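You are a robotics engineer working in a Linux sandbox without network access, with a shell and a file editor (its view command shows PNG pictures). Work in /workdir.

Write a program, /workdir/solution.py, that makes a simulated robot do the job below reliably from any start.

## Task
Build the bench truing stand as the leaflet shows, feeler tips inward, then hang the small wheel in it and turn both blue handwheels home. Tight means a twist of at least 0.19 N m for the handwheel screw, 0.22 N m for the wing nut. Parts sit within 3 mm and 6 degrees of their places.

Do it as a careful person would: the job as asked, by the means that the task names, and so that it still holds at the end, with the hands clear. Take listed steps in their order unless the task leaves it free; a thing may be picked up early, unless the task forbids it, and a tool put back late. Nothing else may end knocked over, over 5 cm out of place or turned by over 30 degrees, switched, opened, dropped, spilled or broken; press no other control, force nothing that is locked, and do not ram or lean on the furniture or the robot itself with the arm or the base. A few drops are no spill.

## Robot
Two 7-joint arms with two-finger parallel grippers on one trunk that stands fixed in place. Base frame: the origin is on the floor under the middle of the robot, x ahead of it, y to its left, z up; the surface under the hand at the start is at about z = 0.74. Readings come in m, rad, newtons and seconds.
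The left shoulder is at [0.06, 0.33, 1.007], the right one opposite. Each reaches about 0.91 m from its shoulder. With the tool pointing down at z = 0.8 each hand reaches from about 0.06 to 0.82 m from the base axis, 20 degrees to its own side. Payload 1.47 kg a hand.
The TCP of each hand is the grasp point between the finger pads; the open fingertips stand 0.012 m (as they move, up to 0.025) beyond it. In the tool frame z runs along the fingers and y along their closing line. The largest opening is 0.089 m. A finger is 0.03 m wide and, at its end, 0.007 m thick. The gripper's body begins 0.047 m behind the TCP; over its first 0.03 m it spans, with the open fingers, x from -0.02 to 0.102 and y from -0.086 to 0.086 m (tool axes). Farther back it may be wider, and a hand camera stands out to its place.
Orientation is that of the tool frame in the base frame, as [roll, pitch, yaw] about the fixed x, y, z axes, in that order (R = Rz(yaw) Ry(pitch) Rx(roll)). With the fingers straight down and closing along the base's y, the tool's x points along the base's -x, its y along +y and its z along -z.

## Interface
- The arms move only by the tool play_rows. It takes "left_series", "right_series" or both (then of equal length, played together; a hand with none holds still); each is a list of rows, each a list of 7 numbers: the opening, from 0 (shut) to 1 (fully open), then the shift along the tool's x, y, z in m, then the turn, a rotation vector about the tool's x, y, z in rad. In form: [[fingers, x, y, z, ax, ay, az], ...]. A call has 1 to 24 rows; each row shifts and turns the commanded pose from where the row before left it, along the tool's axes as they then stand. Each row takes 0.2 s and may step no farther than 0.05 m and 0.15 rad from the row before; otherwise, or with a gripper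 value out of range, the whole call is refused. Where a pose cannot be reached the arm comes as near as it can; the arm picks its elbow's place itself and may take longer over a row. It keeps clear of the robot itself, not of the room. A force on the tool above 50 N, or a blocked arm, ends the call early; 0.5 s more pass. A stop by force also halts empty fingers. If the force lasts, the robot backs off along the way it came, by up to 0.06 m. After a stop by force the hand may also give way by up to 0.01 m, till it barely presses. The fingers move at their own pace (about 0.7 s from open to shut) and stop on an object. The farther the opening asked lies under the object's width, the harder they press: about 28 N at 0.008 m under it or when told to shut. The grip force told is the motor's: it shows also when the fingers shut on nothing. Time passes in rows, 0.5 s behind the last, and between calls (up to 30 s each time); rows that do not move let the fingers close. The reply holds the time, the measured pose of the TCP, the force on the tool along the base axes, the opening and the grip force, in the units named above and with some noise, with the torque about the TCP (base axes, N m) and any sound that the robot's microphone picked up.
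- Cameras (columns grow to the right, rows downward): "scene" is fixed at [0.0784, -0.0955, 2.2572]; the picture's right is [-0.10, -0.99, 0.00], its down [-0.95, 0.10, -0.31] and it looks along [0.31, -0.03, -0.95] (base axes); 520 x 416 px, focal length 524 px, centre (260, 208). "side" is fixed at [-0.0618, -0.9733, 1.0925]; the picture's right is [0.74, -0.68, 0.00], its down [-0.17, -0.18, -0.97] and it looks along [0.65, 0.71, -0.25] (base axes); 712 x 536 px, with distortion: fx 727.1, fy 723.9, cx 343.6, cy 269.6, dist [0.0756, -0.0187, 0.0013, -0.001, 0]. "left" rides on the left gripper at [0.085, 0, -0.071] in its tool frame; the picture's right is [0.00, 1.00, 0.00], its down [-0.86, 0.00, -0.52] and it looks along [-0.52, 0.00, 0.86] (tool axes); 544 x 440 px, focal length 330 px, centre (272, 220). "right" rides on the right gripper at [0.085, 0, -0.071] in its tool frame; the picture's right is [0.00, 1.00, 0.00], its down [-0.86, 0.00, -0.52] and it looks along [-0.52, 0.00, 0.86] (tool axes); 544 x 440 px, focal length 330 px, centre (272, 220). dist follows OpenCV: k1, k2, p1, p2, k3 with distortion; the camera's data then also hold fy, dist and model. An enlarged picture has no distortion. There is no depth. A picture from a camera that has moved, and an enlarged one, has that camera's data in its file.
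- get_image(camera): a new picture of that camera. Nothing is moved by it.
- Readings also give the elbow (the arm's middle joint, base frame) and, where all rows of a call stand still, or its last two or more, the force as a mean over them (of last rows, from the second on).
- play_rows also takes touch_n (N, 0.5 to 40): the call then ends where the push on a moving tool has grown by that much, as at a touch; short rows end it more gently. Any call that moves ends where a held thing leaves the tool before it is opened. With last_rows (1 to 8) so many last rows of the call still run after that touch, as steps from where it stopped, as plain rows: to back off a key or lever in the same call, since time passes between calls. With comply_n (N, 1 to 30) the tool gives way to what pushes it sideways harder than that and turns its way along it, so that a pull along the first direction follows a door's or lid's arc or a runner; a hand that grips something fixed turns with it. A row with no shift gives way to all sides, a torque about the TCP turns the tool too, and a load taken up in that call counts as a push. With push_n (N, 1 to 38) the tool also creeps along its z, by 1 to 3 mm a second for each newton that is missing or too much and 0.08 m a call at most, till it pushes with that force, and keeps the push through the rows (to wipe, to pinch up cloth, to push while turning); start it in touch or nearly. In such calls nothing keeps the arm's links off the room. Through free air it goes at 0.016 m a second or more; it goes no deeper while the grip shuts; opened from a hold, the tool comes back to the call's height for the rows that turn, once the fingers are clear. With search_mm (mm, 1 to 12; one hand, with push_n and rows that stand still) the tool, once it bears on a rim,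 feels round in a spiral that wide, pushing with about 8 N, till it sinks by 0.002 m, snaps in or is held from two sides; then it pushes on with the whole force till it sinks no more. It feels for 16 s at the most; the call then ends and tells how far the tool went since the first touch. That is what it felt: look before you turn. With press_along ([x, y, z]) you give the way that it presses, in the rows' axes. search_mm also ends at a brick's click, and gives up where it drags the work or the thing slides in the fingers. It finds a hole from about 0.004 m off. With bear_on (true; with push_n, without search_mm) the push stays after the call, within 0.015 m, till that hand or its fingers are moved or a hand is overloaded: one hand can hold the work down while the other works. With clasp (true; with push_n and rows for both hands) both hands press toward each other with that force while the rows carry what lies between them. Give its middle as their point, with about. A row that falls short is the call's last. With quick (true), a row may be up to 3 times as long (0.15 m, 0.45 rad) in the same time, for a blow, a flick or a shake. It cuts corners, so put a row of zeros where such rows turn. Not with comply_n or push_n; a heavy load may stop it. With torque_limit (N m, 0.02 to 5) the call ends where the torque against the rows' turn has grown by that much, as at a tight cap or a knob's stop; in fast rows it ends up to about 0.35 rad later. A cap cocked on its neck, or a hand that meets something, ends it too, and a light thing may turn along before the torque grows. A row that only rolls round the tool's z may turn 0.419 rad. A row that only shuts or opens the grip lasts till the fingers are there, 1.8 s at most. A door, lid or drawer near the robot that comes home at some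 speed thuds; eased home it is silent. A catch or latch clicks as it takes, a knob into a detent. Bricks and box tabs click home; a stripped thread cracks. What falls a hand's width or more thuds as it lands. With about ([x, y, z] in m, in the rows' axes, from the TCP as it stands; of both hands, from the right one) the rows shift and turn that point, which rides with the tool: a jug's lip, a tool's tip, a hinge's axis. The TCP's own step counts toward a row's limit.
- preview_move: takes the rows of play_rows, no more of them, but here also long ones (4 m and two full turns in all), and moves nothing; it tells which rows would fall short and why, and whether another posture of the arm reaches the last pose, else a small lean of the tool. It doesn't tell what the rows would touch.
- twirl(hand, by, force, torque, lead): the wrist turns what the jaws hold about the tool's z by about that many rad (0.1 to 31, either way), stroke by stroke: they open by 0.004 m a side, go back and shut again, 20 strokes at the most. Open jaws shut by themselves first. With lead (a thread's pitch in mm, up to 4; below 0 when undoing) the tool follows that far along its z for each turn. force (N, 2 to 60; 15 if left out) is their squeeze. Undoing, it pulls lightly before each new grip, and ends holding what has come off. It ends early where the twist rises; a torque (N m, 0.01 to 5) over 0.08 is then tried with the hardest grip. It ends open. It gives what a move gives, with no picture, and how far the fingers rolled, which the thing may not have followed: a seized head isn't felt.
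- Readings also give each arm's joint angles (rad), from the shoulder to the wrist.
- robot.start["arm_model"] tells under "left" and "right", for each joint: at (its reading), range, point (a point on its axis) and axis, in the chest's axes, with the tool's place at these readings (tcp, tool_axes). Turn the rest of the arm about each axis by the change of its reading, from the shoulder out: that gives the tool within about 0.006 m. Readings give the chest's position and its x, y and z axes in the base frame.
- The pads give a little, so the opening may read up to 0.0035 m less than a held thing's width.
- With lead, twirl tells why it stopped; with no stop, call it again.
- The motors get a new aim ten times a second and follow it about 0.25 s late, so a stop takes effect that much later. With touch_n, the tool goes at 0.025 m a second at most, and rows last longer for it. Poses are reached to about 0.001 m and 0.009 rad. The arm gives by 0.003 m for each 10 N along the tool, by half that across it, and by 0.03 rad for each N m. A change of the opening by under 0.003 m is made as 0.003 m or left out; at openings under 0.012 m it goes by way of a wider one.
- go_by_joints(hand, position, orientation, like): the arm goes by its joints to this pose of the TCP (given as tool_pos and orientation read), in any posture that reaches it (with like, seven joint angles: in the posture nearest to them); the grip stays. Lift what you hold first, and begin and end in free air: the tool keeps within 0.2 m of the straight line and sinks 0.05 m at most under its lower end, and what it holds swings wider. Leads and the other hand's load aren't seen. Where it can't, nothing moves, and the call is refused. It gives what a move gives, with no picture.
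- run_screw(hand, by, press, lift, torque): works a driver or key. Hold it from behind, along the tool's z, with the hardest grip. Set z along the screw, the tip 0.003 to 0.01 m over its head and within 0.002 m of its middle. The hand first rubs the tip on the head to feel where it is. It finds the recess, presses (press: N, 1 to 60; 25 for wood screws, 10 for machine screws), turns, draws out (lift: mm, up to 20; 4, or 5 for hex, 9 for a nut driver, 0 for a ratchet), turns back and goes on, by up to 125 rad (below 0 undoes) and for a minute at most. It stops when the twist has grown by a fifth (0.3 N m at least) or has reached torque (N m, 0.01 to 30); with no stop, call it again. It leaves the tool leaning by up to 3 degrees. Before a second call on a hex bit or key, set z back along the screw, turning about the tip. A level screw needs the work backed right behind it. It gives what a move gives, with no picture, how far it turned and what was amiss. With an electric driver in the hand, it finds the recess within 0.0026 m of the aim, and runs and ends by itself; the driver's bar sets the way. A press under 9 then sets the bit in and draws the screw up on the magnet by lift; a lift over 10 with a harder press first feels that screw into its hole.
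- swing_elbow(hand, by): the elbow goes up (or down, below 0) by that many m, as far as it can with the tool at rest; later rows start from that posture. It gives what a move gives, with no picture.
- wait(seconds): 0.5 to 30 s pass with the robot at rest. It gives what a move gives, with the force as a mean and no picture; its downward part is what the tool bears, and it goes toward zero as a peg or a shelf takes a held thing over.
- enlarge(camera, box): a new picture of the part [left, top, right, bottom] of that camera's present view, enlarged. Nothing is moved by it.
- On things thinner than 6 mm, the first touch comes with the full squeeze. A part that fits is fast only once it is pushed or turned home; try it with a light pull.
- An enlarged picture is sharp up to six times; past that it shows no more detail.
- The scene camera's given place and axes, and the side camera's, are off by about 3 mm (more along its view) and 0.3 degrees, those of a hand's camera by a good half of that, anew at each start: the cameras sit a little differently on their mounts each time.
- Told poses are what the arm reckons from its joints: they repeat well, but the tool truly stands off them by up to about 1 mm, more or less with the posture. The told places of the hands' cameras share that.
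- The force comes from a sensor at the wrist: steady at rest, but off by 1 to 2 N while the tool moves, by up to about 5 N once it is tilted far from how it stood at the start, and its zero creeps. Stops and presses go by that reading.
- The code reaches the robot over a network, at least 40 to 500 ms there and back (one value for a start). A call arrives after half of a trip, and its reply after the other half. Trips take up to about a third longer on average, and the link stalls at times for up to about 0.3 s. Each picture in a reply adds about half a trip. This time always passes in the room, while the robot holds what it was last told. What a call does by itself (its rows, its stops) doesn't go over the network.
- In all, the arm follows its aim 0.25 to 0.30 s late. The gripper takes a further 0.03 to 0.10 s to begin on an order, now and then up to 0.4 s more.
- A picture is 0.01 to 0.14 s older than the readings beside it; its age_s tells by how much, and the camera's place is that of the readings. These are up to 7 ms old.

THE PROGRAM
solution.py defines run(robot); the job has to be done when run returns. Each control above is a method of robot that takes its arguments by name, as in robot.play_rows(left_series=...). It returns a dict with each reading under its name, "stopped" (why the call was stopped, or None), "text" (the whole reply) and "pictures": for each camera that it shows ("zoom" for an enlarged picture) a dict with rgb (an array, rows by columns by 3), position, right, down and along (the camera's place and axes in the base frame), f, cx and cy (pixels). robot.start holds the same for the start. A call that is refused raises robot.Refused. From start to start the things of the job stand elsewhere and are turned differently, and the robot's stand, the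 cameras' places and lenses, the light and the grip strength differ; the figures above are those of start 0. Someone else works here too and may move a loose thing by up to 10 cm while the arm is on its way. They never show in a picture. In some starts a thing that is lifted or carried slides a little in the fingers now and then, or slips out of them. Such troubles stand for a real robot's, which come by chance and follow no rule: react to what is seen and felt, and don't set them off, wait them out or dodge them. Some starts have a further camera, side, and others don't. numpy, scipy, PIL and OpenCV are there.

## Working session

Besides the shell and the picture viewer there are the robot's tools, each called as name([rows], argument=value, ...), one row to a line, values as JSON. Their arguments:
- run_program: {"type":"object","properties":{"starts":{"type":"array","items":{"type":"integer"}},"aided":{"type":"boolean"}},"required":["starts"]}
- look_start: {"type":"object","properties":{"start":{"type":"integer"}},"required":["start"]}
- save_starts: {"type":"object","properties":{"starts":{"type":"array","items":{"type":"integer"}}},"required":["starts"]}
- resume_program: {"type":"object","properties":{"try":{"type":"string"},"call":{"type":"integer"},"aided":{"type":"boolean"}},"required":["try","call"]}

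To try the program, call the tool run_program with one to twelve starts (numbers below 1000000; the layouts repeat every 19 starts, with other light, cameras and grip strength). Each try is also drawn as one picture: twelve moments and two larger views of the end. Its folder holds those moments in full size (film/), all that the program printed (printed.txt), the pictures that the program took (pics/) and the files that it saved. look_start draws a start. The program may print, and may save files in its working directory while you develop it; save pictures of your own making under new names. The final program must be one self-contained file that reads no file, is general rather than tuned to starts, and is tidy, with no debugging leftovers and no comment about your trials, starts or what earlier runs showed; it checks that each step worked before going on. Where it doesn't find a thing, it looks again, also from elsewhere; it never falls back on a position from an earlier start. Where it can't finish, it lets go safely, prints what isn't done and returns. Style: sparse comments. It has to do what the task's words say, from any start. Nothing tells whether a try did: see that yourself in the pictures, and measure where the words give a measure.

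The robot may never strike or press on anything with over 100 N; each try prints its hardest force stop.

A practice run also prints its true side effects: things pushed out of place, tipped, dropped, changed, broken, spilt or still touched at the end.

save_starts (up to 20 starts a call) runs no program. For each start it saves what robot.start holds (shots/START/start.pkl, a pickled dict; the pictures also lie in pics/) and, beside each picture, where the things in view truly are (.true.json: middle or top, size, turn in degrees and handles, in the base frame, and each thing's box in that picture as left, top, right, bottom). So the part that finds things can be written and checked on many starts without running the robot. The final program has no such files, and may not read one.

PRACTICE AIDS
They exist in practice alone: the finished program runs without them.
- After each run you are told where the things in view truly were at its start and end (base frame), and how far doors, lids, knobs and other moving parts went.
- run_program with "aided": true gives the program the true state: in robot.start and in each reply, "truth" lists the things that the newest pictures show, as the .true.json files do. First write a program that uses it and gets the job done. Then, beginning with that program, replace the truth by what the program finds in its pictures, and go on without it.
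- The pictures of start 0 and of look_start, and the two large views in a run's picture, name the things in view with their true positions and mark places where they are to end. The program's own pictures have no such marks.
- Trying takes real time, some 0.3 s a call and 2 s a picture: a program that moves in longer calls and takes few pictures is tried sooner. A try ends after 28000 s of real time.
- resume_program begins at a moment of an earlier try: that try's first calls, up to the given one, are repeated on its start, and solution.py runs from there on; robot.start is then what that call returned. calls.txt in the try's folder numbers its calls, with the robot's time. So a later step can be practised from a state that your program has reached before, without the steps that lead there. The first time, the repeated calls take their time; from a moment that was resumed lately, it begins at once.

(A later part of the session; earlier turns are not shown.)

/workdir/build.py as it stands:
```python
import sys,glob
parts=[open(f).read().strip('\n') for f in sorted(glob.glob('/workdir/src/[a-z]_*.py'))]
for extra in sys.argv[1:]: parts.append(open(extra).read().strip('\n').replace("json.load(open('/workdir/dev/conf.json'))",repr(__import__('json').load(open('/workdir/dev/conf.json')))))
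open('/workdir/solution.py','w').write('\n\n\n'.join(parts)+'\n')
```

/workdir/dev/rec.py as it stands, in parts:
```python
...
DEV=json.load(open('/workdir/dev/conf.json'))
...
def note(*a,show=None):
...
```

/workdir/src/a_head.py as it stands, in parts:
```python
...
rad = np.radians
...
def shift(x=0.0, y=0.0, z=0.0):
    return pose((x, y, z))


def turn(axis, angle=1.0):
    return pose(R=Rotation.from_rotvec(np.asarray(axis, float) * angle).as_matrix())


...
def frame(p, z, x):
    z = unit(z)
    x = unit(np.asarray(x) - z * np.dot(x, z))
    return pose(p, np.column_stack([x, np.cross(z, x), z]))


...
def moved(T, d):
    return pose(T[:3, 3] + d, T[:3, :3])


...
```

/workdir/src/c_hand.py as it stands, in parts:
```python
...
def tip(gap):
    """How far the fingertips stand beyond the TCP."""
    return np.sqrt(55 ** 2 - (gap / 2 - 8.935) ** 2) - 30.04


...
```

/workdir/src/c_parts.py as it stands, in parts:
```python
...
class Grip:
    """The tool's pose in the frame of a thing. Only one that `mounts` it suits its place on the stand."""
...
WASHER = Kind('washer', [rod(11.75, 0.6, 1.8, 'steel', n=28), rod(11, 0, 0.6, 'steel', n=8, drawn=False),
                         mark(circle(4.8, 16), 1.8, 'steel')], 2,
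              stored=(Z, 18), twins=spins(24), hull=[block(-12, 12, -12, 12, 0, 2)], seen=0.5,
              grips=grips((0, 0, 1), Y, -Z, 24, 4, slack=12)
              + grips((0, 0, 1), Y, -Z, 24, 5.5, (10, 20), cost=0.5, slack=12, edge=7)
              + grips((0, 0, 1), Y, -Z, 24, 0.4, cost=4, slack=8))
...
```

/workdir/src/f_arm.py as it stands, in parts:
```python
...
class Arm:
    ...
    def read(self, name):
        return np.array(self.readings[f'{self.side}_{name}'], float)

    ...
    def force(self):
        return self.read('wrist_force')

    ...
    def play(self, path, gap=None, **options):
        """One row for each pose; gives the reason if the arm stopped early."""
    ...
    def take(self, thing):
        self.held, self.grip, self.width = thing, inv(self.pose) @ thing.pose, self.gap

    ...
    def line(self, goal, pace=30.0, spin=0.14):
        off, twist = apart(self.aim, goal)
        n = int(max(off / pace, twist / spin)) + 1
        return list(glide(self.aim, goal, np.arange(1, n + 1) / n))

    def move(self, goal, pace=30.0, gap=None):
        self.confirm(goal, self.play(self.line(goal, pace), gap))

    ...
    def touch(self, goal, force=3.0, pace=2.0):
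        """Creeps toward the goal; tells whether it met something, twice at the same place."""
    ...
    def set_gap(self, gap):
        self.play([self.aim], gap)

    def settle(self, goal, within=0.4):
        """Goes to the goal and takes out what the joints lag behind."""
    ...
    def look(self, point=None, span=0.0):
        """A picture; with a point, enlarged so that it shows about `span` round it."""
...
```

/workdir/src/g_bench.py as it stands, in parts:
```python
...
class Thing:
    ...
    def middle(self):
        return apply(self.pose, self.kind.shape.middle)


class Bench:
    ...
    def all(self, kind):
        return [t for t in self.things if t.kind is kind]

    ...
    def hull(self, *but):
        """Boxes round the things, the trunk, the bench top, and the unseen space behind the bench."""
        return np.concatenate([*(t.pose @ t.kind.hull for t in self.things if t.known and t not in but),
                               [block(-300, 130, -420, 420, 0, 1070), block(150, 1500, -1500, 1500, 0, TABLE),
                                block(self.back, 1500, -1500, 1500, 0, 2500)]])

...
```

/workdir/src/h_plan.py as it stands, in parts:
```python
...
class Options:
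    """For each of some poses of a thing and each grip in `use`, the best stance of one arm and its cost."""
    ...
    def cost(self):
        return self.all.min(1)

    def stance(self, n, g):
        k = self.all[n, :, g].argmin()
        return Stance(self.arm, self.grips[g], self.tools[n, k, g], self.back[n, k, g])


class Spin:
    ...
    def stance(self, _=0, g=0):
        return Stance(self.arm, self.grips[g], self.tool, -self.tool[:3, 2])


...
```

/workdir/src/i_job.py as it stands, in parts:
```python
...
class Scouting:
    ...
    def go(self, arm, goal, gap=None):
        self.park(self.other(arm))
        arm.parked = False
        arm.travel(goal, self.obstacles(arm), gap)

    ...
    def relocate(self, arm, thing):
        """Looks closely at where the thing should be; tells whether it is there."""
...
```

```bash
cd /workdir; grep -h "TRIAL\|limit\|left the\|===" runs/033_start43/log.txt | cut -c1-170
```

```text
[31 37s] === site w
[43 52s] TRIAL 1 0 floor [ 0.4  -0.15 -3.91] 0.40 closed [22.8   0.3  -2.01  3.2 ] lifted 22.80 0.1
[58 68s] TRIAL 2 0 floor [ 0.04  0.25 -4.11] 1.20 closed [23.1   3.   -3.71  2.9 ] lifted 23.10 3.2
[70 81s] TRIAL 3 0 floor [-0.    0.03 -4.01] 2.10 closed [20.8   0.1  -2.11  5.3 ] lifted 20.80 0.1
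[84 97s]   reply play_rows stopped in row 4 (right hand): the held thing left the tool  
[85 97s] TRIAL 5 0 floor [-0.03  0.15 -3.61] 0.50 closed [23.1  18.2  -3.31  2.1 ] lifted 19.10 0.4
[101 114s] TRIAL 1.50 1 floor [ 0.15 -0.02 -4.01] 2.40 closed [22.8   0.9  -2.51  5.2 ] lifted 22.40 0.0
[114 129s] TRIAL 3 1 floor [-0.14  0.09 -4.01] 2.60 closed [20.8   0.4  -1.71  5.3 ] lifted 20.80 0.1
[130 146s] TRIAL 1.50 -0.50 floor [ 0.23  0.65 -3.92] 0.00 closed [22.8   0.   -2.72  1.7 ] lifted 22.80 0.0
[146 163s] TRIAL 10 2 floor [ 0.06 -0.18 -4.11] 3.60 closed [13.5   0.   -1.81  6.4 ] lifted 13.50 0.0
```

```bash
cd /workdir; ./mm 3 0.8 033_start43/ov_0043_TRIAL* 033_start43/ov_0058_TRIAL* 033_start43/ov_0085_TRIAL*;  grep -h "relocate" runs/033_start43/log.txt | cut -c1-70
```

```text
['ov_0043_TRIAL.png', 'ov_0058_TRIAL.png', 'ov_0085_TRIAL.png']
[18 21s] relocate washer 0.69 [ 1.19 -1.   -0.04] 0.03
[31 37s] relocate washer 0.66 [ 0.88 -0.44 -0.03] 0.27
[34 40s] relocate washer 0.74 [-1.51 -0.07 -0.  ] 0.05
[47 55s] relocate washer 0.74 [ 1.74 -0.83  0.  ] 0.00
[49 56s] relocate washer 0.74 [-0.8   0.13 -0.  ] 0.00
[62 72s] relocate washer 0.73 [ 0.06 -0.05  0.  ] 0.01
[64 73s] relocate washer 0.74 [ 0.29 -0.13 -0.  ] 0.01
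[74 84s] relocate washer 0.74 [ 0.15 -0.2   0.01] 0.01
[76 86s] relocate washer 0.74 [-1.01 -0.12 -0.01] 0.01
[89 100s] relocate washer 0.74 [ 3.78 -2.75 -0.  ] 0.00
[91 102s] relocate washer 0.74 [0.24 0.02 0.  ] 0.01
[105 117s] relocate washer 0.74 [-0.54  0.74 -0.  ] 0.01
[107 118s] relocate washer 0.74 [-0.07 -0.24 -0.  ] 0.01
[118 132s] relocate washer 0.74 [-0.51  0.55  0.  ] 0.01
[120 134s] relocate washer 0.74 [ 0.84 -0.5  -0.  ] 0.00
[134 149s] relocate washer 0.74 [-0.42 -0.1  -0.  ] 0.01
[136 150s] relocate washer 0.74 [ 0.78  0.32 -0.  ] 0.01
[150 166s] relocate washer 0.75 [-1.59  0.31  0.01] 0.01
```

View /tmp/m.png

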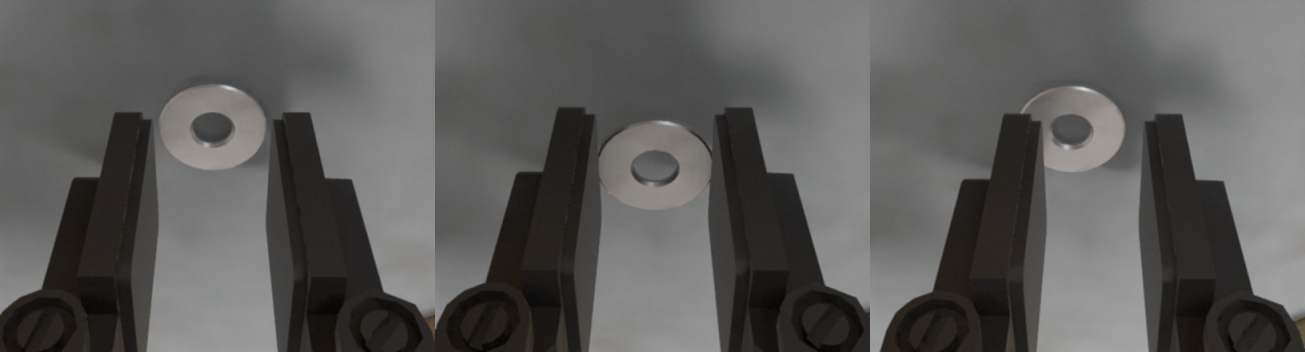

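```bash
cd /workdir; cat > dev/x9.py <<'E'
B=job.bench; arm=job.arms[1]; th=min(B.all(WASHER),key=lambda t:t.middle[2])
for pitch,under,cx in DEV['trials']:
    a=rad(pitch); gs=[]
    for s in (1,-1):
        at=frame((0,0,0),-Z,X)@turn(Y,s*a)
        if at[2,0]*DEV.get('up',1)>=0: gs.append(Grip(moved(at@shift(cx*np.sign(at[2,0]),0,-(tip(24)-1.5)),2.2*Z),24,0.4,0,True,8))
    o=Options(arm,WASHER,[th.pose],B.hull(th),30*Z,grips=gs); take=o.stance(0,0); before=th.pose; assert np.isfinite(o.cost[0,0])
    job.go(arm,take.hover,32); job.relocate(arm,th); tool=moved(take.tool,(th.pose-before)[:3,3]-2.2*Z)
    arm.move(moved(tool,6*Z),15); arm.settle(arm.aim); arm.touch(moved(tool,-5*Z),2,0.8); fl=(arm.pose-tool)[:3,3]
    f0=arm.force; arm.set_gap(24-under); a=(arm.gap,arm.read('grip_force'),(arm.pose-tool)[2,3],arm.force[2])
    arm.play(arm.line(moved(arm.aim,15*Z),5)); v=arm.look(th.middle+15*Z,35)
    note('TRIAL',pitch,under,cx,'floor',fl,f0[2],'closed',np.array(a),'lifted',arm.gap,arm.read('grip_force'),show=(v,[]))
    arm.play(arm.line(moved(arm.aim,-13*Z),5)); arm.set_gap(32); arm.move(take.hover); job.relocate(arm,th)
E
echo '{"script":"x9.py","state":"033_start43/state_w_31.pkl","trials":[[45,3,15],[45,10,15],[45,5,15],[35,3,15],[35,10,15],[25,3,14],[25,10,14],[55,3,15],[55,10,15],[15,4,13]]}' > dev/conf.json; python3 build.py dev/rec.py
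```

```text
(no output)
```

resume_program(try="033_start43", call=45)

```text
start 43: the program ran to its end; ended at 235 s after 154 calls; force stops 0; side effects: none; picture: runs/034_start43/film.png
truly, at the start (base frame, m): stand base middle [0.419, 0.001, 0.762], turned -85.0 degrees; stand upright middle [0.546, -0.3, 0.823], turned 2.0 degrees; stand upright middle [0.658, 0.243, 0.823], turned 1.0 degrees; stud washer middle [0.615, -0.367, 0.759], turned -90.0 degrees; stud washer middle [0.56, -0.367, 0.759], turned -90.0 degrees; stud washer middle [0.505, -0.367, 0.759], turned -90.0 degrees; gauge bar middle [0.337, -0.418, 0.751], turned 73.0 degrees; rim feeler middle [0.441, -0.423, 0.785], turned 0.0 degrees; rim feeler middle [0.441, -0.367, 0.785], turned 0.0 degrees; small spoked wheel middle [0.537, 0.407, 0.858], turned -157.0 degrees; wing nut middle [0.432, -0.493, 0.748], turned 69.0 degrees; wing nut middle [0.425, -0.27, 0.748], turned 79.0 degrees; wing nut middle [0.687, -0.314, 0.748], turned -165.0 degrees; handwheel screw middle [0.331, -0.269, 0.773], turned 167.0 degrees; handwheel screw middle [0.361, 0.269, 0.773], turned 5.0 degrees; screw cradle middle [0.328, -0.275, 0.758], turned -110.0 degrees
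truly, at the end (base frame, m): stand base middle [0.419, 0.001, 0.762], turned -85.0 degrees; stand upright middle [0.546, -0.3, 0.823], turned 2.0 degrees; stand upright middle [0.658, 0.243, 0.823], turned 1.0 degrees; stud washer middle [0.615, -0.367, 0.759], turned -90.0 degrees; stud washer middle [0.56, -0.367, 0.759], turned -90.0 degrees; stud washer middle [0.558, -0.499, 0.741], turned -49.0 degrees; gauge bar middle [0.337, -0.418, 0.751], turned 73.0 degrees; rim feeler middle [0.442, -0.422, 0.785], turned 0.0 degrees; rim feeler middle [0.442, -0.366, 0.785], turned 0.0 degrees; small spoked wheel middle [0.537, 0.407, 0.858], turned -157.0 degrees; wing nut middle [0.432, -0.493, 0.748], turned 69.0 degrees; wing nut middle [0.425, -0.27, 0.748], turned 79.0 degrees; wing nut middle [0.687, -0.314, 0.748], turned -165.0 degrees; handwheel screw middle [0.331, -0.269, 0.773], turned 167.0 degrees; handwheel screw middle [0.361, 0.269, 0.773], turned 5.0 degrees; wing nut board middle [0.531, -0.394, 0.754], turned -90.0 degrees
```

```bash
cd /workdir; grep -h "TRIAL\|limit\|left the\|===" runs/034_start43/log.txt | cut -c1-170; sed -n 28,34p runs/033_start43/calls.txt;  sed -n 43,47p runs/033_start43/calls.txt
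```

```text
[44 72s] TRIAL 45 3 15 floor [-0.07 -0.42 -2.27] 0.70 closed [23.1  18.2  -1.97  0.1 ] lifted 23.10 18.1
[59 89s] TRIAL 45 10 15 floor [-0.07 -0.03 -2.27] 0.40 closed [23.1  26.6  -1.77  0.3 ] lifted 23.10 26.6
[74 104s] TRIAL 45 5 15 floor [ 0.95  0.04 -1.86] 0.10 closed [23.1  17.7  -1.46  0.5 ] lifted 23.10 18.0
[89 120s] TRIAL 35 3 15 floor [-0.06 -0.45 -2.08] 0.50 closed [23.1  17.   -1.68  0.2 ] lifted 23.10 17.8
[104 137s] TRIAL 35 10 15 floor [-1.   -1.32 -2.08] 0.10 closed [23.1  27.2  -1.78 -0.2 ] lifted 23.10 27.6
[120 159s] TRIAL 25 3 14 floor [-0.22 -0.14 -1.54] 0.80 closed [23.1  18.   -1.24  0.4 ] lifted 23.10 17.7
[135 180s] TRIAL 25 10 14 floor [ 0.49  0.16 -1.44] 0.20 closed [23.1  27.8  -1.04  0.4 ] lifted 23.10 27.4
[150 196s] TRIAL 55 3 15 floor [-0.24  0.26 -2.53] 1.00 closed [24.1  17.5  -2.23  0.2 ] lifted 24.10 17.8
[165 212s] TRIAL 55 10 15 floor [ 0.02  0.07 -2.43] 0.50 closed [13.9   0.1  -2.33  0.5 ] lifted 13.90 0.1
[181 231s] TRIAL 15 4 13 floor [ 0.5   0.49 -1.57] 0.60 closed [20.1   0.5  -1.17  2.7 ] lifted 20.10 0.1
28 34.6 s play_rows
29 35.6 s play_rows
30 37.0 s play_rows
31 37.1 s enlarge
32 38.0 s play_rows
33 40.5 s go_by_joints
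34 40.5 s enlarge
43 51.8 s enlarge
44 53.1 s play_rows
45 54.1 s play_rows
46 55.1 s play_rows
47 55.2 s enlarge
```

```bash
cd /workdir; ./mm 4 0.55 034_start43/ov_0059_TRIAL* 034_start43/ov_0089_TRIAL* 034_start43/ov_0104_TRIAL* 034_start43/ov_0135_TRIAL* 031_start42/ov_0136* 031_start42/ov_0143* 031_start42/ov_0145* 031_start42/ov_0147*
```

```text
['ov_0059_TRIAL.png', 'ov_0089_TRIAL.png', 'ov_0104_TRIAL.png', 'ov_0135_TRIAL.png', 'ov_0136_seek.png', 'ov_0143_seek.png', 'ov_0145_seek.png', 'ov_0147_seek.png']
```

View /tmp/m.png

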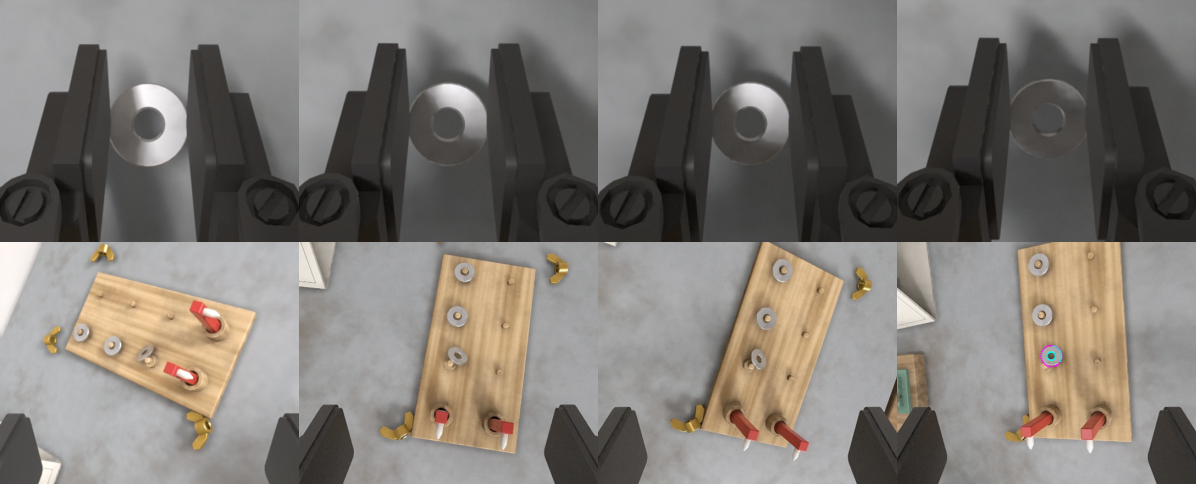

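```bash
cd /workdir; ls; wc -l src/*; cat build.py; cat src/a_head.py src/b_shape.py src/c_hand.py
```

```text
__pycache__
build.py
dev
lg
mm
mont.py
motion.py
pics
runs
shots
show_truth.py
solution.py
src
start0
   105 src/a_head.py
   147 src/b_shape.py
    32 src/c_hand.py
   204 src/c_parts.py
   164 src/d_vision.py
   167 src/d_wfit.py
    77 src/e_chain.py
   249 src/f_arm.py
   192 src/g_bench.py
   139 src/h_plan.py
   585 src/i_job.py
  2061 total
import sys,glob
parts=[open(f).read().strip('\n') for f in sorted(glob.glob('/workdir/src/[a-z]_*.py'))]
for extra in sys.argv[1:]: parts.append(open(extra).read().strip('\n').replace("json.load(open('/workdir/dev/conf.json'))",repr(__import__('json').load(open('/workdir/dev/conf.json')))))
open('/workdir/solution.py','w').write('\n\n\n'.join(parts)+'\n')
"""Builds the bench truing stand, hangs the wheel in it and turns the handwheels home.

Lengths are in mm and poses are 4x4 matrices in the base frame; only the robot's own calls use metres.
"""
import itertools
from collections import Counter, deque, namedtuple
from contextlib import suppress

import cv2
import numpy as np
from scipy import fft
from scipy.sparse.csgraph import dijkstra
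from scipy.spatial.transform import Rotation

TABLE = 740.0
X, Y, Z = np.eye(3)
PI = np.pi
rad = np.radians
dice = np.random.default_rng(1)


class Trouble(Exception):
    """A step did not work."""


class Slipped(Trouble):
    """A held thing has left the fingers."""


# ---------------------------------------------------------------- poses

def unit(v):
    v = np.asarray(v, float)
    return v / max(np.linalg.norm(v), 1e-9)


def norm(v):
    return float(np.linalg.norm(v))


def pose(p=(0, 0, 0), R=None):
    T = np.eye(4)
    T[:3, 3] = p
    if R is not None:
        T[:3, :3] = R
    return T


def shift(x=0.0, y=0.0, z=0.0):
    return pose((x, y, z))


def turn(axis, angle=1.0):
    return pose(R=Rotation.from_rotvec(np.asarray(axis, float) * angle).as_matrix())


def level(x, y, z, yaw):
    return shift(x, y, z) @ turn(Z, yaw)


def frame(p, z, x):
    z = unit(z)
    x = unit(np.asarray(x) - z * np.dot(x, z))
    return pose(p, np.column_stack([x, np.cross(z, x), z]))


def inv(T):
    return pose(-T[:3, :3].T @ T[:3, 3], T[:3, :3].T)


def apply(T, P):
    return np.asarray(P, float) @ T[:3, :3].T + T[:3, 3]


def rotvec(R):
    return Rotation.from_matrix(R[:3, :3]).as_rotvec()


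def yaw_of(v):
    return float(np.arctan2(v[1], v[0]))


def heading(yaw):
    return np.array([np.cos(yaw), np.sin(yaw), 0.0])


def wrap(a, period=2 * PI):
    return (a + period / 2) % period - period / 2


def angle(a, b):
    return float(np.arccos(np.clip(np.dot(unit(a), unit(b)), -1, 1)))


def moved(T, d):
    return pose(T[:3, 3] + d, T[:3, :3])


def turned(T, rv, point):
    return pose(point) @ turn(rv) @ pose(-np.asarray(point)) @ T


def apart(A, B):
    return norm(A[:3, 3] - B[:3, 3]), norm(rotvec(A[:3, :3].T @ B[:3, :3]))


# ---------------------------------------------------------------- shapes

ALONG_X = frame((0, 0, 0), X, Y)
ALONG_Y = frame((0, 0, 0), -Y, X)


class Piece:
    """A convex solid and its edges: rows of start, end, the two faces' normals, and 'only as outline'."""

    def __init__(self, corners, planes, edges, colour, hull=None):
        self.corners, self.planes, self.edges, self.colour, self.hull = corners, planes, edges, colour, hull


def block(x0, x1, y0, y1, z0, z1):
    """A box, as the matrix that maps the cube from -1 to 1 onto it."""
    return pose(((x0 + x1) / 2, (y0 + y1) / 2, (z0 + z1) / 2), np.diag([x1 - x0, y1 - y0, z1 - z0]) / 2)


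def bottom(boxes):
    return np.min(boxes[:, 2, 3] - np.abs(boxes[:, 2, :3]).sum(1))


def room(moving, fixed, cap=40.0):
    """For each of the moving boxes about the least distance from the fixed ones; below 0 where they overlap."""
    A, B = (np.ascontiguousarray(M.reshape(-1, 4, 4)[:, :3].transpose(1, 2, 0), np.float32) for M in (moving, fixed))
    least, near = np.full(A.shape[2], cap, np.float32), True
    for a, b in zip(A, B):
        near = near & (np.abs(a[3, :, None] - b[3]) - np.abs(b[:3]).sum(0) < cap + np.abs(a[:3]).sum(0)[:, None])
    i, j = np.nonzero(near)
    A, B = A[..., i], B[..., j]
    a, b = np.linalg.norm(A[:, :3], axis=0), np.linalg.norm(B[:, :3], axis=0)
    R = np.einsum('kin,kjn->ijn', A[:, :3] / a, B[:, :3] / b)
    t, S = np.einsum('kin,kn->in', A[:, :3] / a, B[:, 3] - A[:, 3]), np.abs(R)
    faces = np.maximum(np.abs(t) - a - (S * b).sum(1), np.abs((R * t[:, None]).sum(0)) - b - (S * a[:, None]).sum(0))
    p, q, a, t = [1, 2, 0], [2, 0, 1], a[:, None], t[:, None]
    edges = np.abs(t[q] * R[p] - t[p] * R[q]) - a[p] * S[q] - a[q] * S[p] - b[p] * S[:, q] - b[q] * S[:, p]
    edges = np.where(S < 0.999, edges / np.sqrt(np.maximum(1 - S * S, 1e-3)), -1e3)
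    np.minimum.at(least, i, np.maximum(faces.max(0), edges.max((0, 1))))
    return least.reshape(moving.shape[:-2])


def prism(outline, z0, z1, colour, T=None, taper=1.0, upper=None, smooth=False, drawn=True):
    T = np.eye(4) if T is None else T
    outline = np.asarray(outline, float)
    n, middle, after = len(outline), outline.mean(0), np.roll(outline, -1, 0)
    upper = middle + (outline - middle) * taper if upper is None else np.asarray(upper, float)
    if np.sum(outline[:, 0] * after[:, 1] - outline[:, 1] * after[:, 0]) < 0:
        outline, upper = outline[::-1], upper[::-1]
    low, top = apply(T, np.c_[outline, np.full(n, z0)]), apply(T, np.c_[upper, np.full(n, z1)])
    low2, top2 = np.roll(low, -1, 0), np.roll(top, -1, 0)
    sides = np.cross(low2 - low, top - low)
    sides /= np.linalg.norm(sides, axis=1)[:, None]
    up = np.tile(T[:3, 2], (n, 1))
    normals, on = np.vstack([sides, -up[0], up[0]]), np.vstack([low, low[0], top[0]])
    edges = np.vstack([np.c_[low, low2, sides, -up, np.zeros(n)], np.c_[top, top2, sides, up, np.zeros(n)],
                       np.c_[low, top, sides, np.roll(sides, 1, 0), np.full(n, smooth)]])
    (x0, y0), (x1, y1) = outline.min(0), outline.max(0)
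    return Piece(np.vstack([low, top]), np.c_[normals, np.sum(normals * on, 1)], edges[:3 * n * drawn], colour,
                 T @ block(x0, x1, y0, y1, z0, z1))


def oblong(x0, x1, y0, y1):
    return [(x0, y0), (x1, y0), (x1, y1), (x0, y1)]


def box(x0, x1, y0, y1, z0, z1, colour, **more):
    return prism(oblong(x0, x1, y0, y1), z0, z1, colour, **more)


def circle(r, n, x=0.0, y=0.0, phase=0.0):
    a = phase + np.arange(n) * 2 * PI / n
    return np.c_[x + r * np.cos(a), y + r * np.sin(a)]


def rod(r, z0, z1, colour, x=0.0, y=0.0, n=20, **more):
    return prism(circle(r * (1 + 3.3 / n ** 2), n, x, y), z0, z1, colour, smooth=True, **more)


def mark(outline, z, colour, T=None, facing=1):
    """The rim of a hole in a flat face."""
    T = np.eye(4) if T is None else T
    a = apply(T, np.c_[outline, np.full(len(outline), z)])
    up = np.tile(facing * T[:3, 2], (len(a), 1))
    return Piece(a[:0], None, np.c_[a, np.roll(a, -1, 0), up, up, np.zeros(len(a))], colour)


def hoop(r0, r1, half, colour, n=36):
    pieces, a = [], np.arange(n + 1) * 2 * PI / n
    grow = 1 + 3.3 / n ** 2
    for i in range(n):
        u, v = np.array([np.cos(a[i:i + 2]), np.sin(a[i:i + 2])]).T * grow
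        piece = prism([r0 * u, r1 * u, r1 * v, r0 * v], -half, half, colour)
        piece.edges = piece.edges[[1, 3, 5, 7]]
        pieces.append(piece)
    return pieces


class Shape:
    """A thing made of convex pieces, with points along its edges."""

    def __init__(self, pieces, step=4.0):
        self.solids = [p for p in pieces if p.planes is not None]
        self.planes = np.vstack([p.planes for p in self.solids])
        self.starts = np.cumsum([0] + [len(p.planes) for p in self.solids[:-1]])
        self.corners = np.vstack([p.corners for p in self.solids])
        self.middle = (self.corners.min(0) + self.corners.max(0)) / 2
        self.radius = np.linalg.norm(self.corners - self.middle, axis=1).max()
        self.colour = pieces[0].colour
        main = np.vstack([p.corners for p in self.solids if p.colour == self.colour])
        self.core = (main.min(0) + main.max(0)) / 2
        edges = np.vstack([p.edges for p in pieces])
        colours = np.concatenate([[p.colour] * len(p.edges) for p in pieces])
        length = np.linalg.norm(edges[:, 3:6] - edges[:, :3], axis=1)
        count = np.maximum(1, np.round(length / step)).astype(int)
        self.index = np.repeat(np.arange(len(edges)), count)
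        self.share = np.concatenate([(np.arange(k) + 0.5) / k for k in count])
        e = edges[self.index]
        P, n1, n2 = e[:, :3] + self.share[:, None] * (e[:, 3:6] - e[:, :3]), e[:, 6:9], e[:, 9:12]
        sharp = np.sum(n1 * n2, 1) < 0.5
        beyond = self.depth(P + 0.4 * (n1 + n2)) < 0
        seam = (self.depth(P + 0.4 * n1 - 0.15 * n2) < 0) | (self.depth(P + 0.4 * n2 - 0.15 * n1) < 0)
        keep = ~(sharp & seam & ~beyond) & (self.depth(P) > -0.3)
        self.index, self.share, e = self.index[keep], self.share[keep], e[keep]
        self.points, self.n1, self.n2, self.smooth = P[keep], n1[keep], n2[keep], e[:, 12] > 0
        self.tangents = (e[:, 3:6] - e[:, :3]) / length[self.index, None]
        self.weights = np.minimum(1.0, (length / count)[self.index] / step)
        self.colours = colours[self.index]

    def depth(self, P):
        """About the distance of each point from the surface; below 0 inside."""
        d = P @ self.planes[:, :3].T - self.planes[:, 3]
        return np.maximum.reduceat(d, self.starts, axis=1).min(1)

    def hides(self, eye, P):
        ray = P - eye
        t = np.clip(ray @ (self.middle - eye) / np.sum(ray * ray, 1), 0, 1)
        near = np.linalg.norm(eye + t[:, None] * ray - self.middle, axis=1) < self.radius
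        hidden = np.zeros(len(P), bool)
        if near.any():
            rate = (ray[near] @ self.planes[:, :3].T).astype(np.float32)
            t = (self.planes[:, 3] - self.planes[:, :3] @ eye).astype(np.float32) / np.where(rate == 0, 1e-9, rate)
            enter = np.maximum.reduceat(np.where(rate < 0, t, 0), self.starts, axis=1)
            leave = np.minimum.reduceat(np.where(rate >= 0, t, 1), self.starts, axis=1)
            hidden[near] = (enter < leave).any(1)
        return hidden

# ---------------------------------------------------------------- the hand

WIDEST = 88.8
MOUNT = frame((85, 0, -71), (-0.518, 0, 0.8553), Y)
FINGER = Shape([box(-14.6, 14.6, 0, 2.24, -46, -3.5, 'black'),
                box(-14.6, 14.6, 0, 2.24, -3.5, -1.6, 'black', upper=oblong(-12.7, 12.7, 0, 2.24)),
                box(-15.26, 15.26, 2.24, 8.47, -47, -2.3, 'black', upper=oblong(-15.26, 15.26, 2.24, 6.88)),
                box(-15.26, 15.26, 2.24, 6.88, -2.3, 0, 'black', upper=oblong(-13, 13, 2.24, 6.88)),
                box(-7.1, 7.1, 2.24, 14.15, -47, -11.4, 'black'),
                box(-17, 17, -1, 30, -80, -46, 'black', drawn=False)], 2.0)
FINGER_ROOM = Shape([box(-17, 17, -1, 9.5, -50, 1, 'black'), box(-9, 9, 0, 16, -50, -9, 'black'),
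                     box(-18, 18, -1, 50, -85, -46, 'black')], 50)


def tip(gap):
    """How far the fingertips stand beyond the TCP."""
    return np.sqrt(55 ** 2 - (gap / 2 - 8.935) ** 2) - 30.04


def fingers(gap, shape=FINGER):
    return [(shape, turn(Z, a) @ shift(0, gap / 2, tip(gap))) for a in (0, PI)]


def hand_hull(gap):
    """Boxes round the hand; the first four are the fingers, the others carry a margin."""
    t, a, knuckle = tip(gap), gap / 2, 54 + 0.45 * gap - 0.0009 * gap ** 2
    pair = [block(-15.3, 15.3, a, a + 7.5, t - 47, t), block(-7, 7, a, a + 14, t - 47, t - 11)]
    return np.array([*pair, *(turn(Z, PI) @ pair),
                     block(-16, 16, -a - 25, a + 25, -60, t - 47), block(-12, 12, -knuckle, knuckle, -90, t - 55),
                     block(-27, 27, -52, 52, -120, -45), block(-38, 38, -48, 48, -180, -100),
                     block(-57, 0, -18, 18, -118, -78), block(-41, 41, -41, 41, -292, -180),
                     MOUNT @ block(-15, 15, -15, 15, -27, 3), block(30, 88, -8, 8, -127, -84)])
```

```bash
cd /workdir; cat src/c_parts.py
```

```text
# ---------------------------------------------------------------- the parts

class Kind:
    """A sort of thing: its shape, how it can lie, which turns leave it alike, and how it can be held."""

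    def __init__(self, name, pieces, step, ups=(Z,), stored=None, parks=(), twins=(np.eye(4),), grips=(), centre=None,
                 hull=None, lift=30.0, sway=0.0, hangs=False, thread=None, phases=(np.eye(4),), seen=0.36):
        self.name, self.shape, self.twins, self.seen = name, Shape(pieces, step), np.array(twins), seen
        self.stored, self.lift, self.sway, self.round = stored, lift, sway, len(twins) > 2
        self.turns, self.thread, self.phases = self.twins[:2] if hangs else self.twins, thread, phases
        self.hull = np.array([p.hull for p in self.shape.solids] if hull is None else hull)
        self.centre = self.shape.middle if centre is None else np.array(centre, float)
        self.rests, self.parks = [self.resting(up) for up in ups], [self.resting(up) for up in parks]
        if stored:
            self.rests.insert(0, moved(self.resting(stored[0]), stored[1] * Z))
        self.grips = [g for g in grips if room(g.pose @ hand_hull(g.width + g.slack), self.hull).min() > 0 or self.round]

    def nearest(self, T, U):
        """That twin of the pose T which is turned most like U."""
        twins = T @ self.twins
        T = twins[np.argmax(np.sum(twins[:, :3, :3] * U[:3, :3], (1, 2)))]
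        return frame(T[:3, 3], T[:3, 2], U[:3, 0]) if self.round else T

    def plain(self, T):
        """The pose, without the roll of a thing that lies on its side and is free to roll."""
        if self.round and abs(T[2, 2]) < 0.97:
            return frame(T[:3, 3], T[:3, 2], Z)
        return frame(T[:3, 3], T[:3, 2], T[:3, 0] * (1, 1, 0)) if self.sway and abs(T[2, 1]) > 0.7 else T

    def rolled(self, T):
        return bool(self.sway) and apart(T, self.plain(T))[1] > 0.12

    def alike(self, T, U, off, twist):
        core = pose(self.shape.core)
        return np.all(np.less(apart(self.nearest(T, U) @ core, U @ core), (off, twist)))

    def resting(self, up):
        """Its pose on the plane z = 0, with that direction of its own upward."""
        T = inv(frame(self.shape.core, up, X if abs(unit(up)[0]) < 0.7 else Z))
        return moved(T, -apply(T, self.shape.corners)[:, 2].min() * Z)


class Grip:
    """The tool's pose in the frame of a thing. Only one that `mounts` it suits its place on the stand."""

    def __init__(self, at, width, depth, cost, mounts, slack, cornered=False):
        self.pose, self.width, self.depth, self.cost, self.mounts, self.slack = at, width, depth, cost, mounts, slack
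        self.cornered = cornered


# The twist to aim for, the strokes in steps of ten degrees, and how far the open hand draws back between strokes.
Thread = namedtuple('Thread', 'lead travel twist strokes clear')


def grips(point, closing, down, width, depth, pitches=(0,), leans=(0,), cost=0.0, mounts=True, slack=14.0, edge=None):
    """Grips whose fingertips reach `depth` past the point.

    With `edge`, the point lies that far off the pads' middle, and it is their lowest corner that reaches so deep.
    """
    out = []
    for pitch, lean, y in itertools.product(rad(pitches), rad(leans), (closing, -closing)):
        z = apply(turn(closing, pitch), down)
        at = frame(point, z, np.cross(y, z)) @ turn(X, lean)
        aside, reach = 0.0, depth
        if edge is not None:
            aside = -edge * (np.sign(np.dot(at[:3, 0], down)) if pitch else np.dot(y, closing))
            reach = (depth - (15.3 - edge) * abs(np.sin(pitch))) / np.cos(pitch)
        at = at @ shift(aside, 0, reach - tip(width))
        out.append(Grip(at, width, depth, cost + 4 * abs(lean), mounts, slack, edge is not None))
    return out


def tilted(a, b, degrees):
    return a * np.cos(rad(degrees)) + b * np.sin(rad(degrees))


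def spins(n):
    return [turn(Z, 2 * PI * k / n) for k in range(n)]


STUDS = ((-150, 60), (150, 60), (0, -80))
POSTS = [(x, y, 46) for x, y in STUDS] + [(x, y, 37) for x, y in ((-105, 60), (105, 60), (0, -40))]
PLATE, FOOT = 26.0, 32.0

BASE = Kind('base', [
    box(-180, 180, 30, 90, 20, 25.3, 'green'), box(-25, 25, -100, 30, 20, 25.3, 'green'),
    box(-50, 50, -15, 15, 20, 25.3, 'green'), box(-189.5, 189.5, -109.5, 109.5, 0, 20, 'wood'),
    *(rod(2.8, 25.3, top, 'steel', x, y, 6, drawn=False) for x, y, top in POSTS)], 8)
POST_SHAPES = [(Shape([rod(4, 25.3, top - 2, 'steel', n=16), rod(4, top - 2, top, 'steel', n=16, taper=0.75)], 1.0),
                shift(x, y)) for x, y, top in POSTS]

LEAN = shift(0, 0, 1) @ turn(Y, rad(31))
LEAFLET = Kind('leaflet', [box(0, 2, -210, 210, 0, 308, 'paper', T=LEAN)], 15,
               hull=[LEAN @ block(-3, 5, -212, 212, 0, 311), LEAN @ block(0, 90, -140, 140, 0, 311),
                     block(60, 190, -140, 140, 0, 100), block(0, 190, -212, 212, 0, 4)])

CUPS, PEGS = [(-82.5, y) for y in (-28, 28)], [(x, y) for x in (-25, 30, 85) for y in (-28, 28)]
TRAY = Kind('tray', [
    box(-110, 110, -57.5, 57.5, 0, 10, 'wood'), *(rod(11, 10, 28, 'wood', x, y, 8, drawn=False) for x, y in CUPS),
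    *(rod(3.5, 10, 21, 'wood', x, y, 6, drawn=False) for x, y in PEGS)], 8)

CRADLE = Kind('cradle', [box(-30, 62, -30, 30, 0, 4, 'wood'), box(10, 57, -21, 21, 4, 36, 'wood')], 8)

CHOCK = Kind('chock', [box(-51, 51, -76, 76, 0, 10, 'wood'), box(-27, 27, -70, 70, 10, 43, 'wood')], 8)

UPRIGHT = Kind('upright', [
    box(-88, 22, -20, 20, 0, 5.7, 'green'), box(-73.6, -68.5, -12.9, 12.9, 5.7, 137.5, 'green'),
    prism(circle(14.4, 6, 0, 150), -80, -62.4, 'green', ALONG_X), box(-103, -97.2, -17.8, 17.8, 118, 145.4, 'green'),
    box(-102.9, -73.6, -12.7, 12.7, 112, 118, 'green'),
    *(box(-103, -97.2, s * 4.6, s * 17.8, 145.4, 151.8, 'green') for s in (1, -1)),
    *(box(-103, -97.2, s * 4.6, s * 17.8, 151.8, 165.7, 'green', upper=oblong(-99.3, -97.1, s * 14, s * 18))
      for s in (1, -1)),
    *(mark(circle(4.55, 12, x), 5.7, 'green') for x in (0, -45)),
    mark(circle(7.1, 16, 0, 150), -62.4, 'green', ALONG_X)], 4,
    ups=(Z, Y, -Y, tilted(X, Z, 7), tilted(-X, -Z, 27)), parks=(Z,), centre=(-62, 0, 75),
    grips=grips((-82.7, 0, 145), X, -Z, 40.6, 17, (0, -15, 15, -30, 30, -45, 45, -60, 60))
    + grips((-71, 0, 85), Y, -Z, 25.8, 10, (-110, -90, -70, -55, 55, 70, 90, 110), cost=1, mounts=False))

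BAR = Kind('gauge bar', [
    box(-13.9, 13.9, -16, 68, 0, 5.2, 'black'), box(-45.9, 45.9, 68, 91.6, 0, 5.2, 'black'),
    *(box(x - 9.6, x + 9.6, 70.4, 89.6, 5.2, 21.3, 'black') for x in (-35, 35)),
    *(mark(circle(7.6, 4, x, 80, PI / 4), 21.3, 'black') for x in (-35, 35)),
    *(mark(circle(4.65, 12, 0, y), 5.2, 'black') for y in (0, 40))], 3,
    ups=(Z, tilted(-Z, Y, 10)), parks=(Z,), centre=(0, 58, 5),
    grips=grips((0, 22, 5), X, -Z, 28, 4.2) + grips((0, 50, 5), X, -Z, 28, 4.2, cost=2)
    + sum((grips((x, 80, 17), X, -Z, 20, 4, (0, -15, 15, -25, 25), cost=4) for x in (-35, 35)), []))

WASHER = Kind('washer', [rod(11.75, 0.6, 1.8, 'steel', n=28), rod(11, 0, 0.6, 'steel', n=8, drawn=False),
                         mark(circle(4.8, 16), 1.8, 'steel')], 2,
              stored=(Z, 18), twins=spins(24), hull=[block(-12, 12, -12, 12, 0, 2)], seen=0.5,
              grips=grips((0, 0, 1), Y, -Z, 24, 4, slack=12)
              + grips((0, 0, 1), Y, -Z, 24, 5.5, (10, 20), cost=0.5, slack=12, edge=7)
              + grips((0, 0, 1), Y, -Z, 24, 0.4, cost=4, slack=8))

WING = np.array([(7, 2.5), (12, 4.2), (19.8, 14.1), (18.9, 20.7), (13.1, 21.65), (6.1, 11)])
NUT = Kind('wing nut', [
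    rod(7.8, 0, 11, 'brass'), mark(circle(4.7, 12), 0, 'brass', facing=-1), mark(circle(4.7, 12), 11, 'brass'),
    *(prism(WING * (s, 1), -1.57, 1.57, 'brass', ALONG_Y) for s in (1, -1))], 1.5,
    ups=(Y, tilted(Y, X, 15), tilted(Y, -X, 15), Z, tilted(Y, -Z, 32)), parks=(Z, Y), seen=0.27,
    hull=[block(-7.8, 7.8, -7.8, 7.8, 0, 11), *(spins(2) @ turn(Y, rad(38)) @ block(-3, 7, -1.6, 1.6, 6.3, 28))],
    twins=spins(2), centre=(0, 0, 8), sway=0.42, thread=Thread(1.25, 10.8, 0.33, (18,), 11),
    grips=grips((0, 0, 17), Y, -Z, 3.1, 3.5, slack=11)
    + grips((0, 0, 21), X, -Y, 39.6, 6.9, mounts=False, slack=11)
    + grips((0, 0, 21), X, -Y, 39.4, 6.9, leans=(-5, 5, -10, 10, -15, 15), cost=0.5, mounts=False, slack=11)
    + grips((0, 0, 17.4), X, -Y, 39.6, 6.9, (0, -10, 10, -20, 20, -30, 30), cost=1, mounts=False, slack=8, edge=9)
    + grips((0, 0, 10.8), Z, -Y, 21.6, 6.9, leans=(0, -7, 7, -15, 15), cost=1, mounts=False, slack=9)
    + grips((0, 0, 5.5), Z, -Y, 11, -3, leans=(0, -10, 10), cost=7, mounts=False, slack=8)
    + sum((grips((s * 3.9, 0, 11.9), tilted(s * X, Z, 38), -Y, 34.4, 6.9, (0, -10, 10, -20, 20, -30, 30), cost=2,
                 mounts=False, slack=9, edge=6) for s in (1, -1)), [])
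    + grips((0, 0, 17.4), X, tilted(-Y, Z, 32), 39.6, 2.7, cost=3, mounts=False, slack=11))

FEELER = Kind('feeler', [
    box(-4.8, 4.8, -4.8, 4.8, 0, 69.6, 'red'), rod(3, 4.8, 14, 'steel', 0, 61, 10, T=ALONG_X),
    rod(3, 14, 18.5, 'steel', 0, 61, 10, T=ALONG_X, taper=0.3)], 2.5,
    ups=(Z, Y, -Y, X, tilted(-X, Z, 12)), parks=(Z,), centre=(0, 0, 35), lift=35.0,
    grips=[g for g in grips((0, 0, 60), Y, -Z, 10, 10, (0, -15, 15, -30, 30, -45, 45))
           if angle((g.pose @ MOUNT)[:3, 3] - 60 * Z, Z) > 0.4]
    + grips((0, 0, 40), X, -Z, 10, 4, (-90, 90), cost=1, mounts=False))

LOBES = circle(1, 42) * (26.4 + 1.58 * np.cos(np.arange(42) * PI / 3))[:, None]
SCREW = Kind('handwheel', [
    prism(LOBES, -7, 7, 'blue', smooth=True), rod(8.9, 7, 9.2, 'blue', n=12), rod(6.6, 9.2, 47.5, 'any', n=16),
    rod(6.33, 47.5, 62, 'any', n=16), mark(circle(20, 24), -7, 'blue', facing=-1)], 3,
    ups=(tilted(X, -Z, 20), Z), stored=(X, 5.7), twins=spins(14), centre=(0, 0, 18),
    thread=Thread(1.75, 5.2, 0.3, (30, 26, 22, 18, 13, 9), 0), phases=spins(49)[:7],
    grips=grips((0, 0, 0), Y, Z, 54, 8, (0, -25, 25, -35, 35, -50, 50, -70, 70, -90, 90)))

WHEEL = Kind('wheel', [
    *hoop(101.8, 107, 12.7, 'black'), *hoop(98.7, 102.5, 7.8, 'black'), rod(11, -26, 26, 'any', n=12),
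    *(rod(14.5, z, z + 8.6, 'any', n=12) for z in (26, -34.6)), rod(7.5, -45.3, 45.3, 'any', n=8),
    rod(3.8, -57.7, 57.7, 'any', n=8)], 8,
    ups=(tilted(Z, X, 24),), stored=(X, 10.5), twins=[a @ b for a in spins(18) for b in (np.eye(4), turn(X, PI))],
    hull=[*(T @ block(-104, 104, -28, 28, -13, 13) for T in spins(12)[:6]), block(-21, 21, -21, 21, -35, 35),
          block(-8, 8, -8, 8, -58, 58)], lift=50.0, hangs=True,
    grips=grips((102, 0, 0), Z, -X, 25.4, 13, (0, -20, 20, -40, 40)))

KIT = {BASE: 1, LEAFLET: 1, TRAY: 1, UPRIGHT: 2, BAR: 1, WASHER: 3, NUT: 3, FEELER: 2, WHEEL: 1, SCREW: 2}
HOLDERS = {SCREW: CRADLE, WHEEL: CHOCK}


class Site:
    """A place on the base. The thing goes in against `axis` and first meets its mate `entry` before its seat.

    It is pushed up to `beyond` past the seat, and falls by `drop` when it is let go. The camera watches `span` round
    the thing's point `focus`; once mounted, the share `seen` of its outline has to show within `play` of the seat.
    """

    def __init__(self, kind, seat, entry, focus, span, axis=Z, beyond=3.5, drop=0.0, seen=0.3, play=4.0):
        self.kind, self.seat, self.entry, self.focus, self.span, self.axis = kind, seat, entry, focus, span, axis
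        self.beyond, self.drop, self.seen, self.play = beyond, drop, seen, play
        self.thing, self.done = None, False


def sites():
    """In the leaflet's order."""
    sides = level(-150, 60, PLATE, PI), level(150, 60, PLATE, 0)
    return [*(Site(UPRIGHT, T, 20, (-25, 0, -10), 65, seen=0.12) for T in sides),
            Site(BAR, shift(0, -80, PLATE), 20, (0, 30, -10), 70),
            *(Site(WASHER, shift(x, y, FOOT + 5), 9, (0, 0, -10), 40, beyond=1.5, drop=5, seen=0.4, play=2.5)
              for x, y in STUDS),
            *(Site(NUT, shift(x, y, 44.5), 0, (0, 0, -5), 40, drop=3, play=7) for x, y in STUDS),
            *(Site(FEELER, level(x, 0, FOOT, yaw), 16, (0, 0, 15), 55) for x, yaw in ((-35, 0), (35, PI))),
            Site(WHEEL, frame((0, 60, PLATE + 150), X, Z), 22, (0, 0, 0), 95),
            *(Site(SCREW, T @ frame((-28.3, 0, 150), -X, Z), 28, (0, 0, 50), 55, T[:3, 0], 1.5, play=7) for T in sides)]
```

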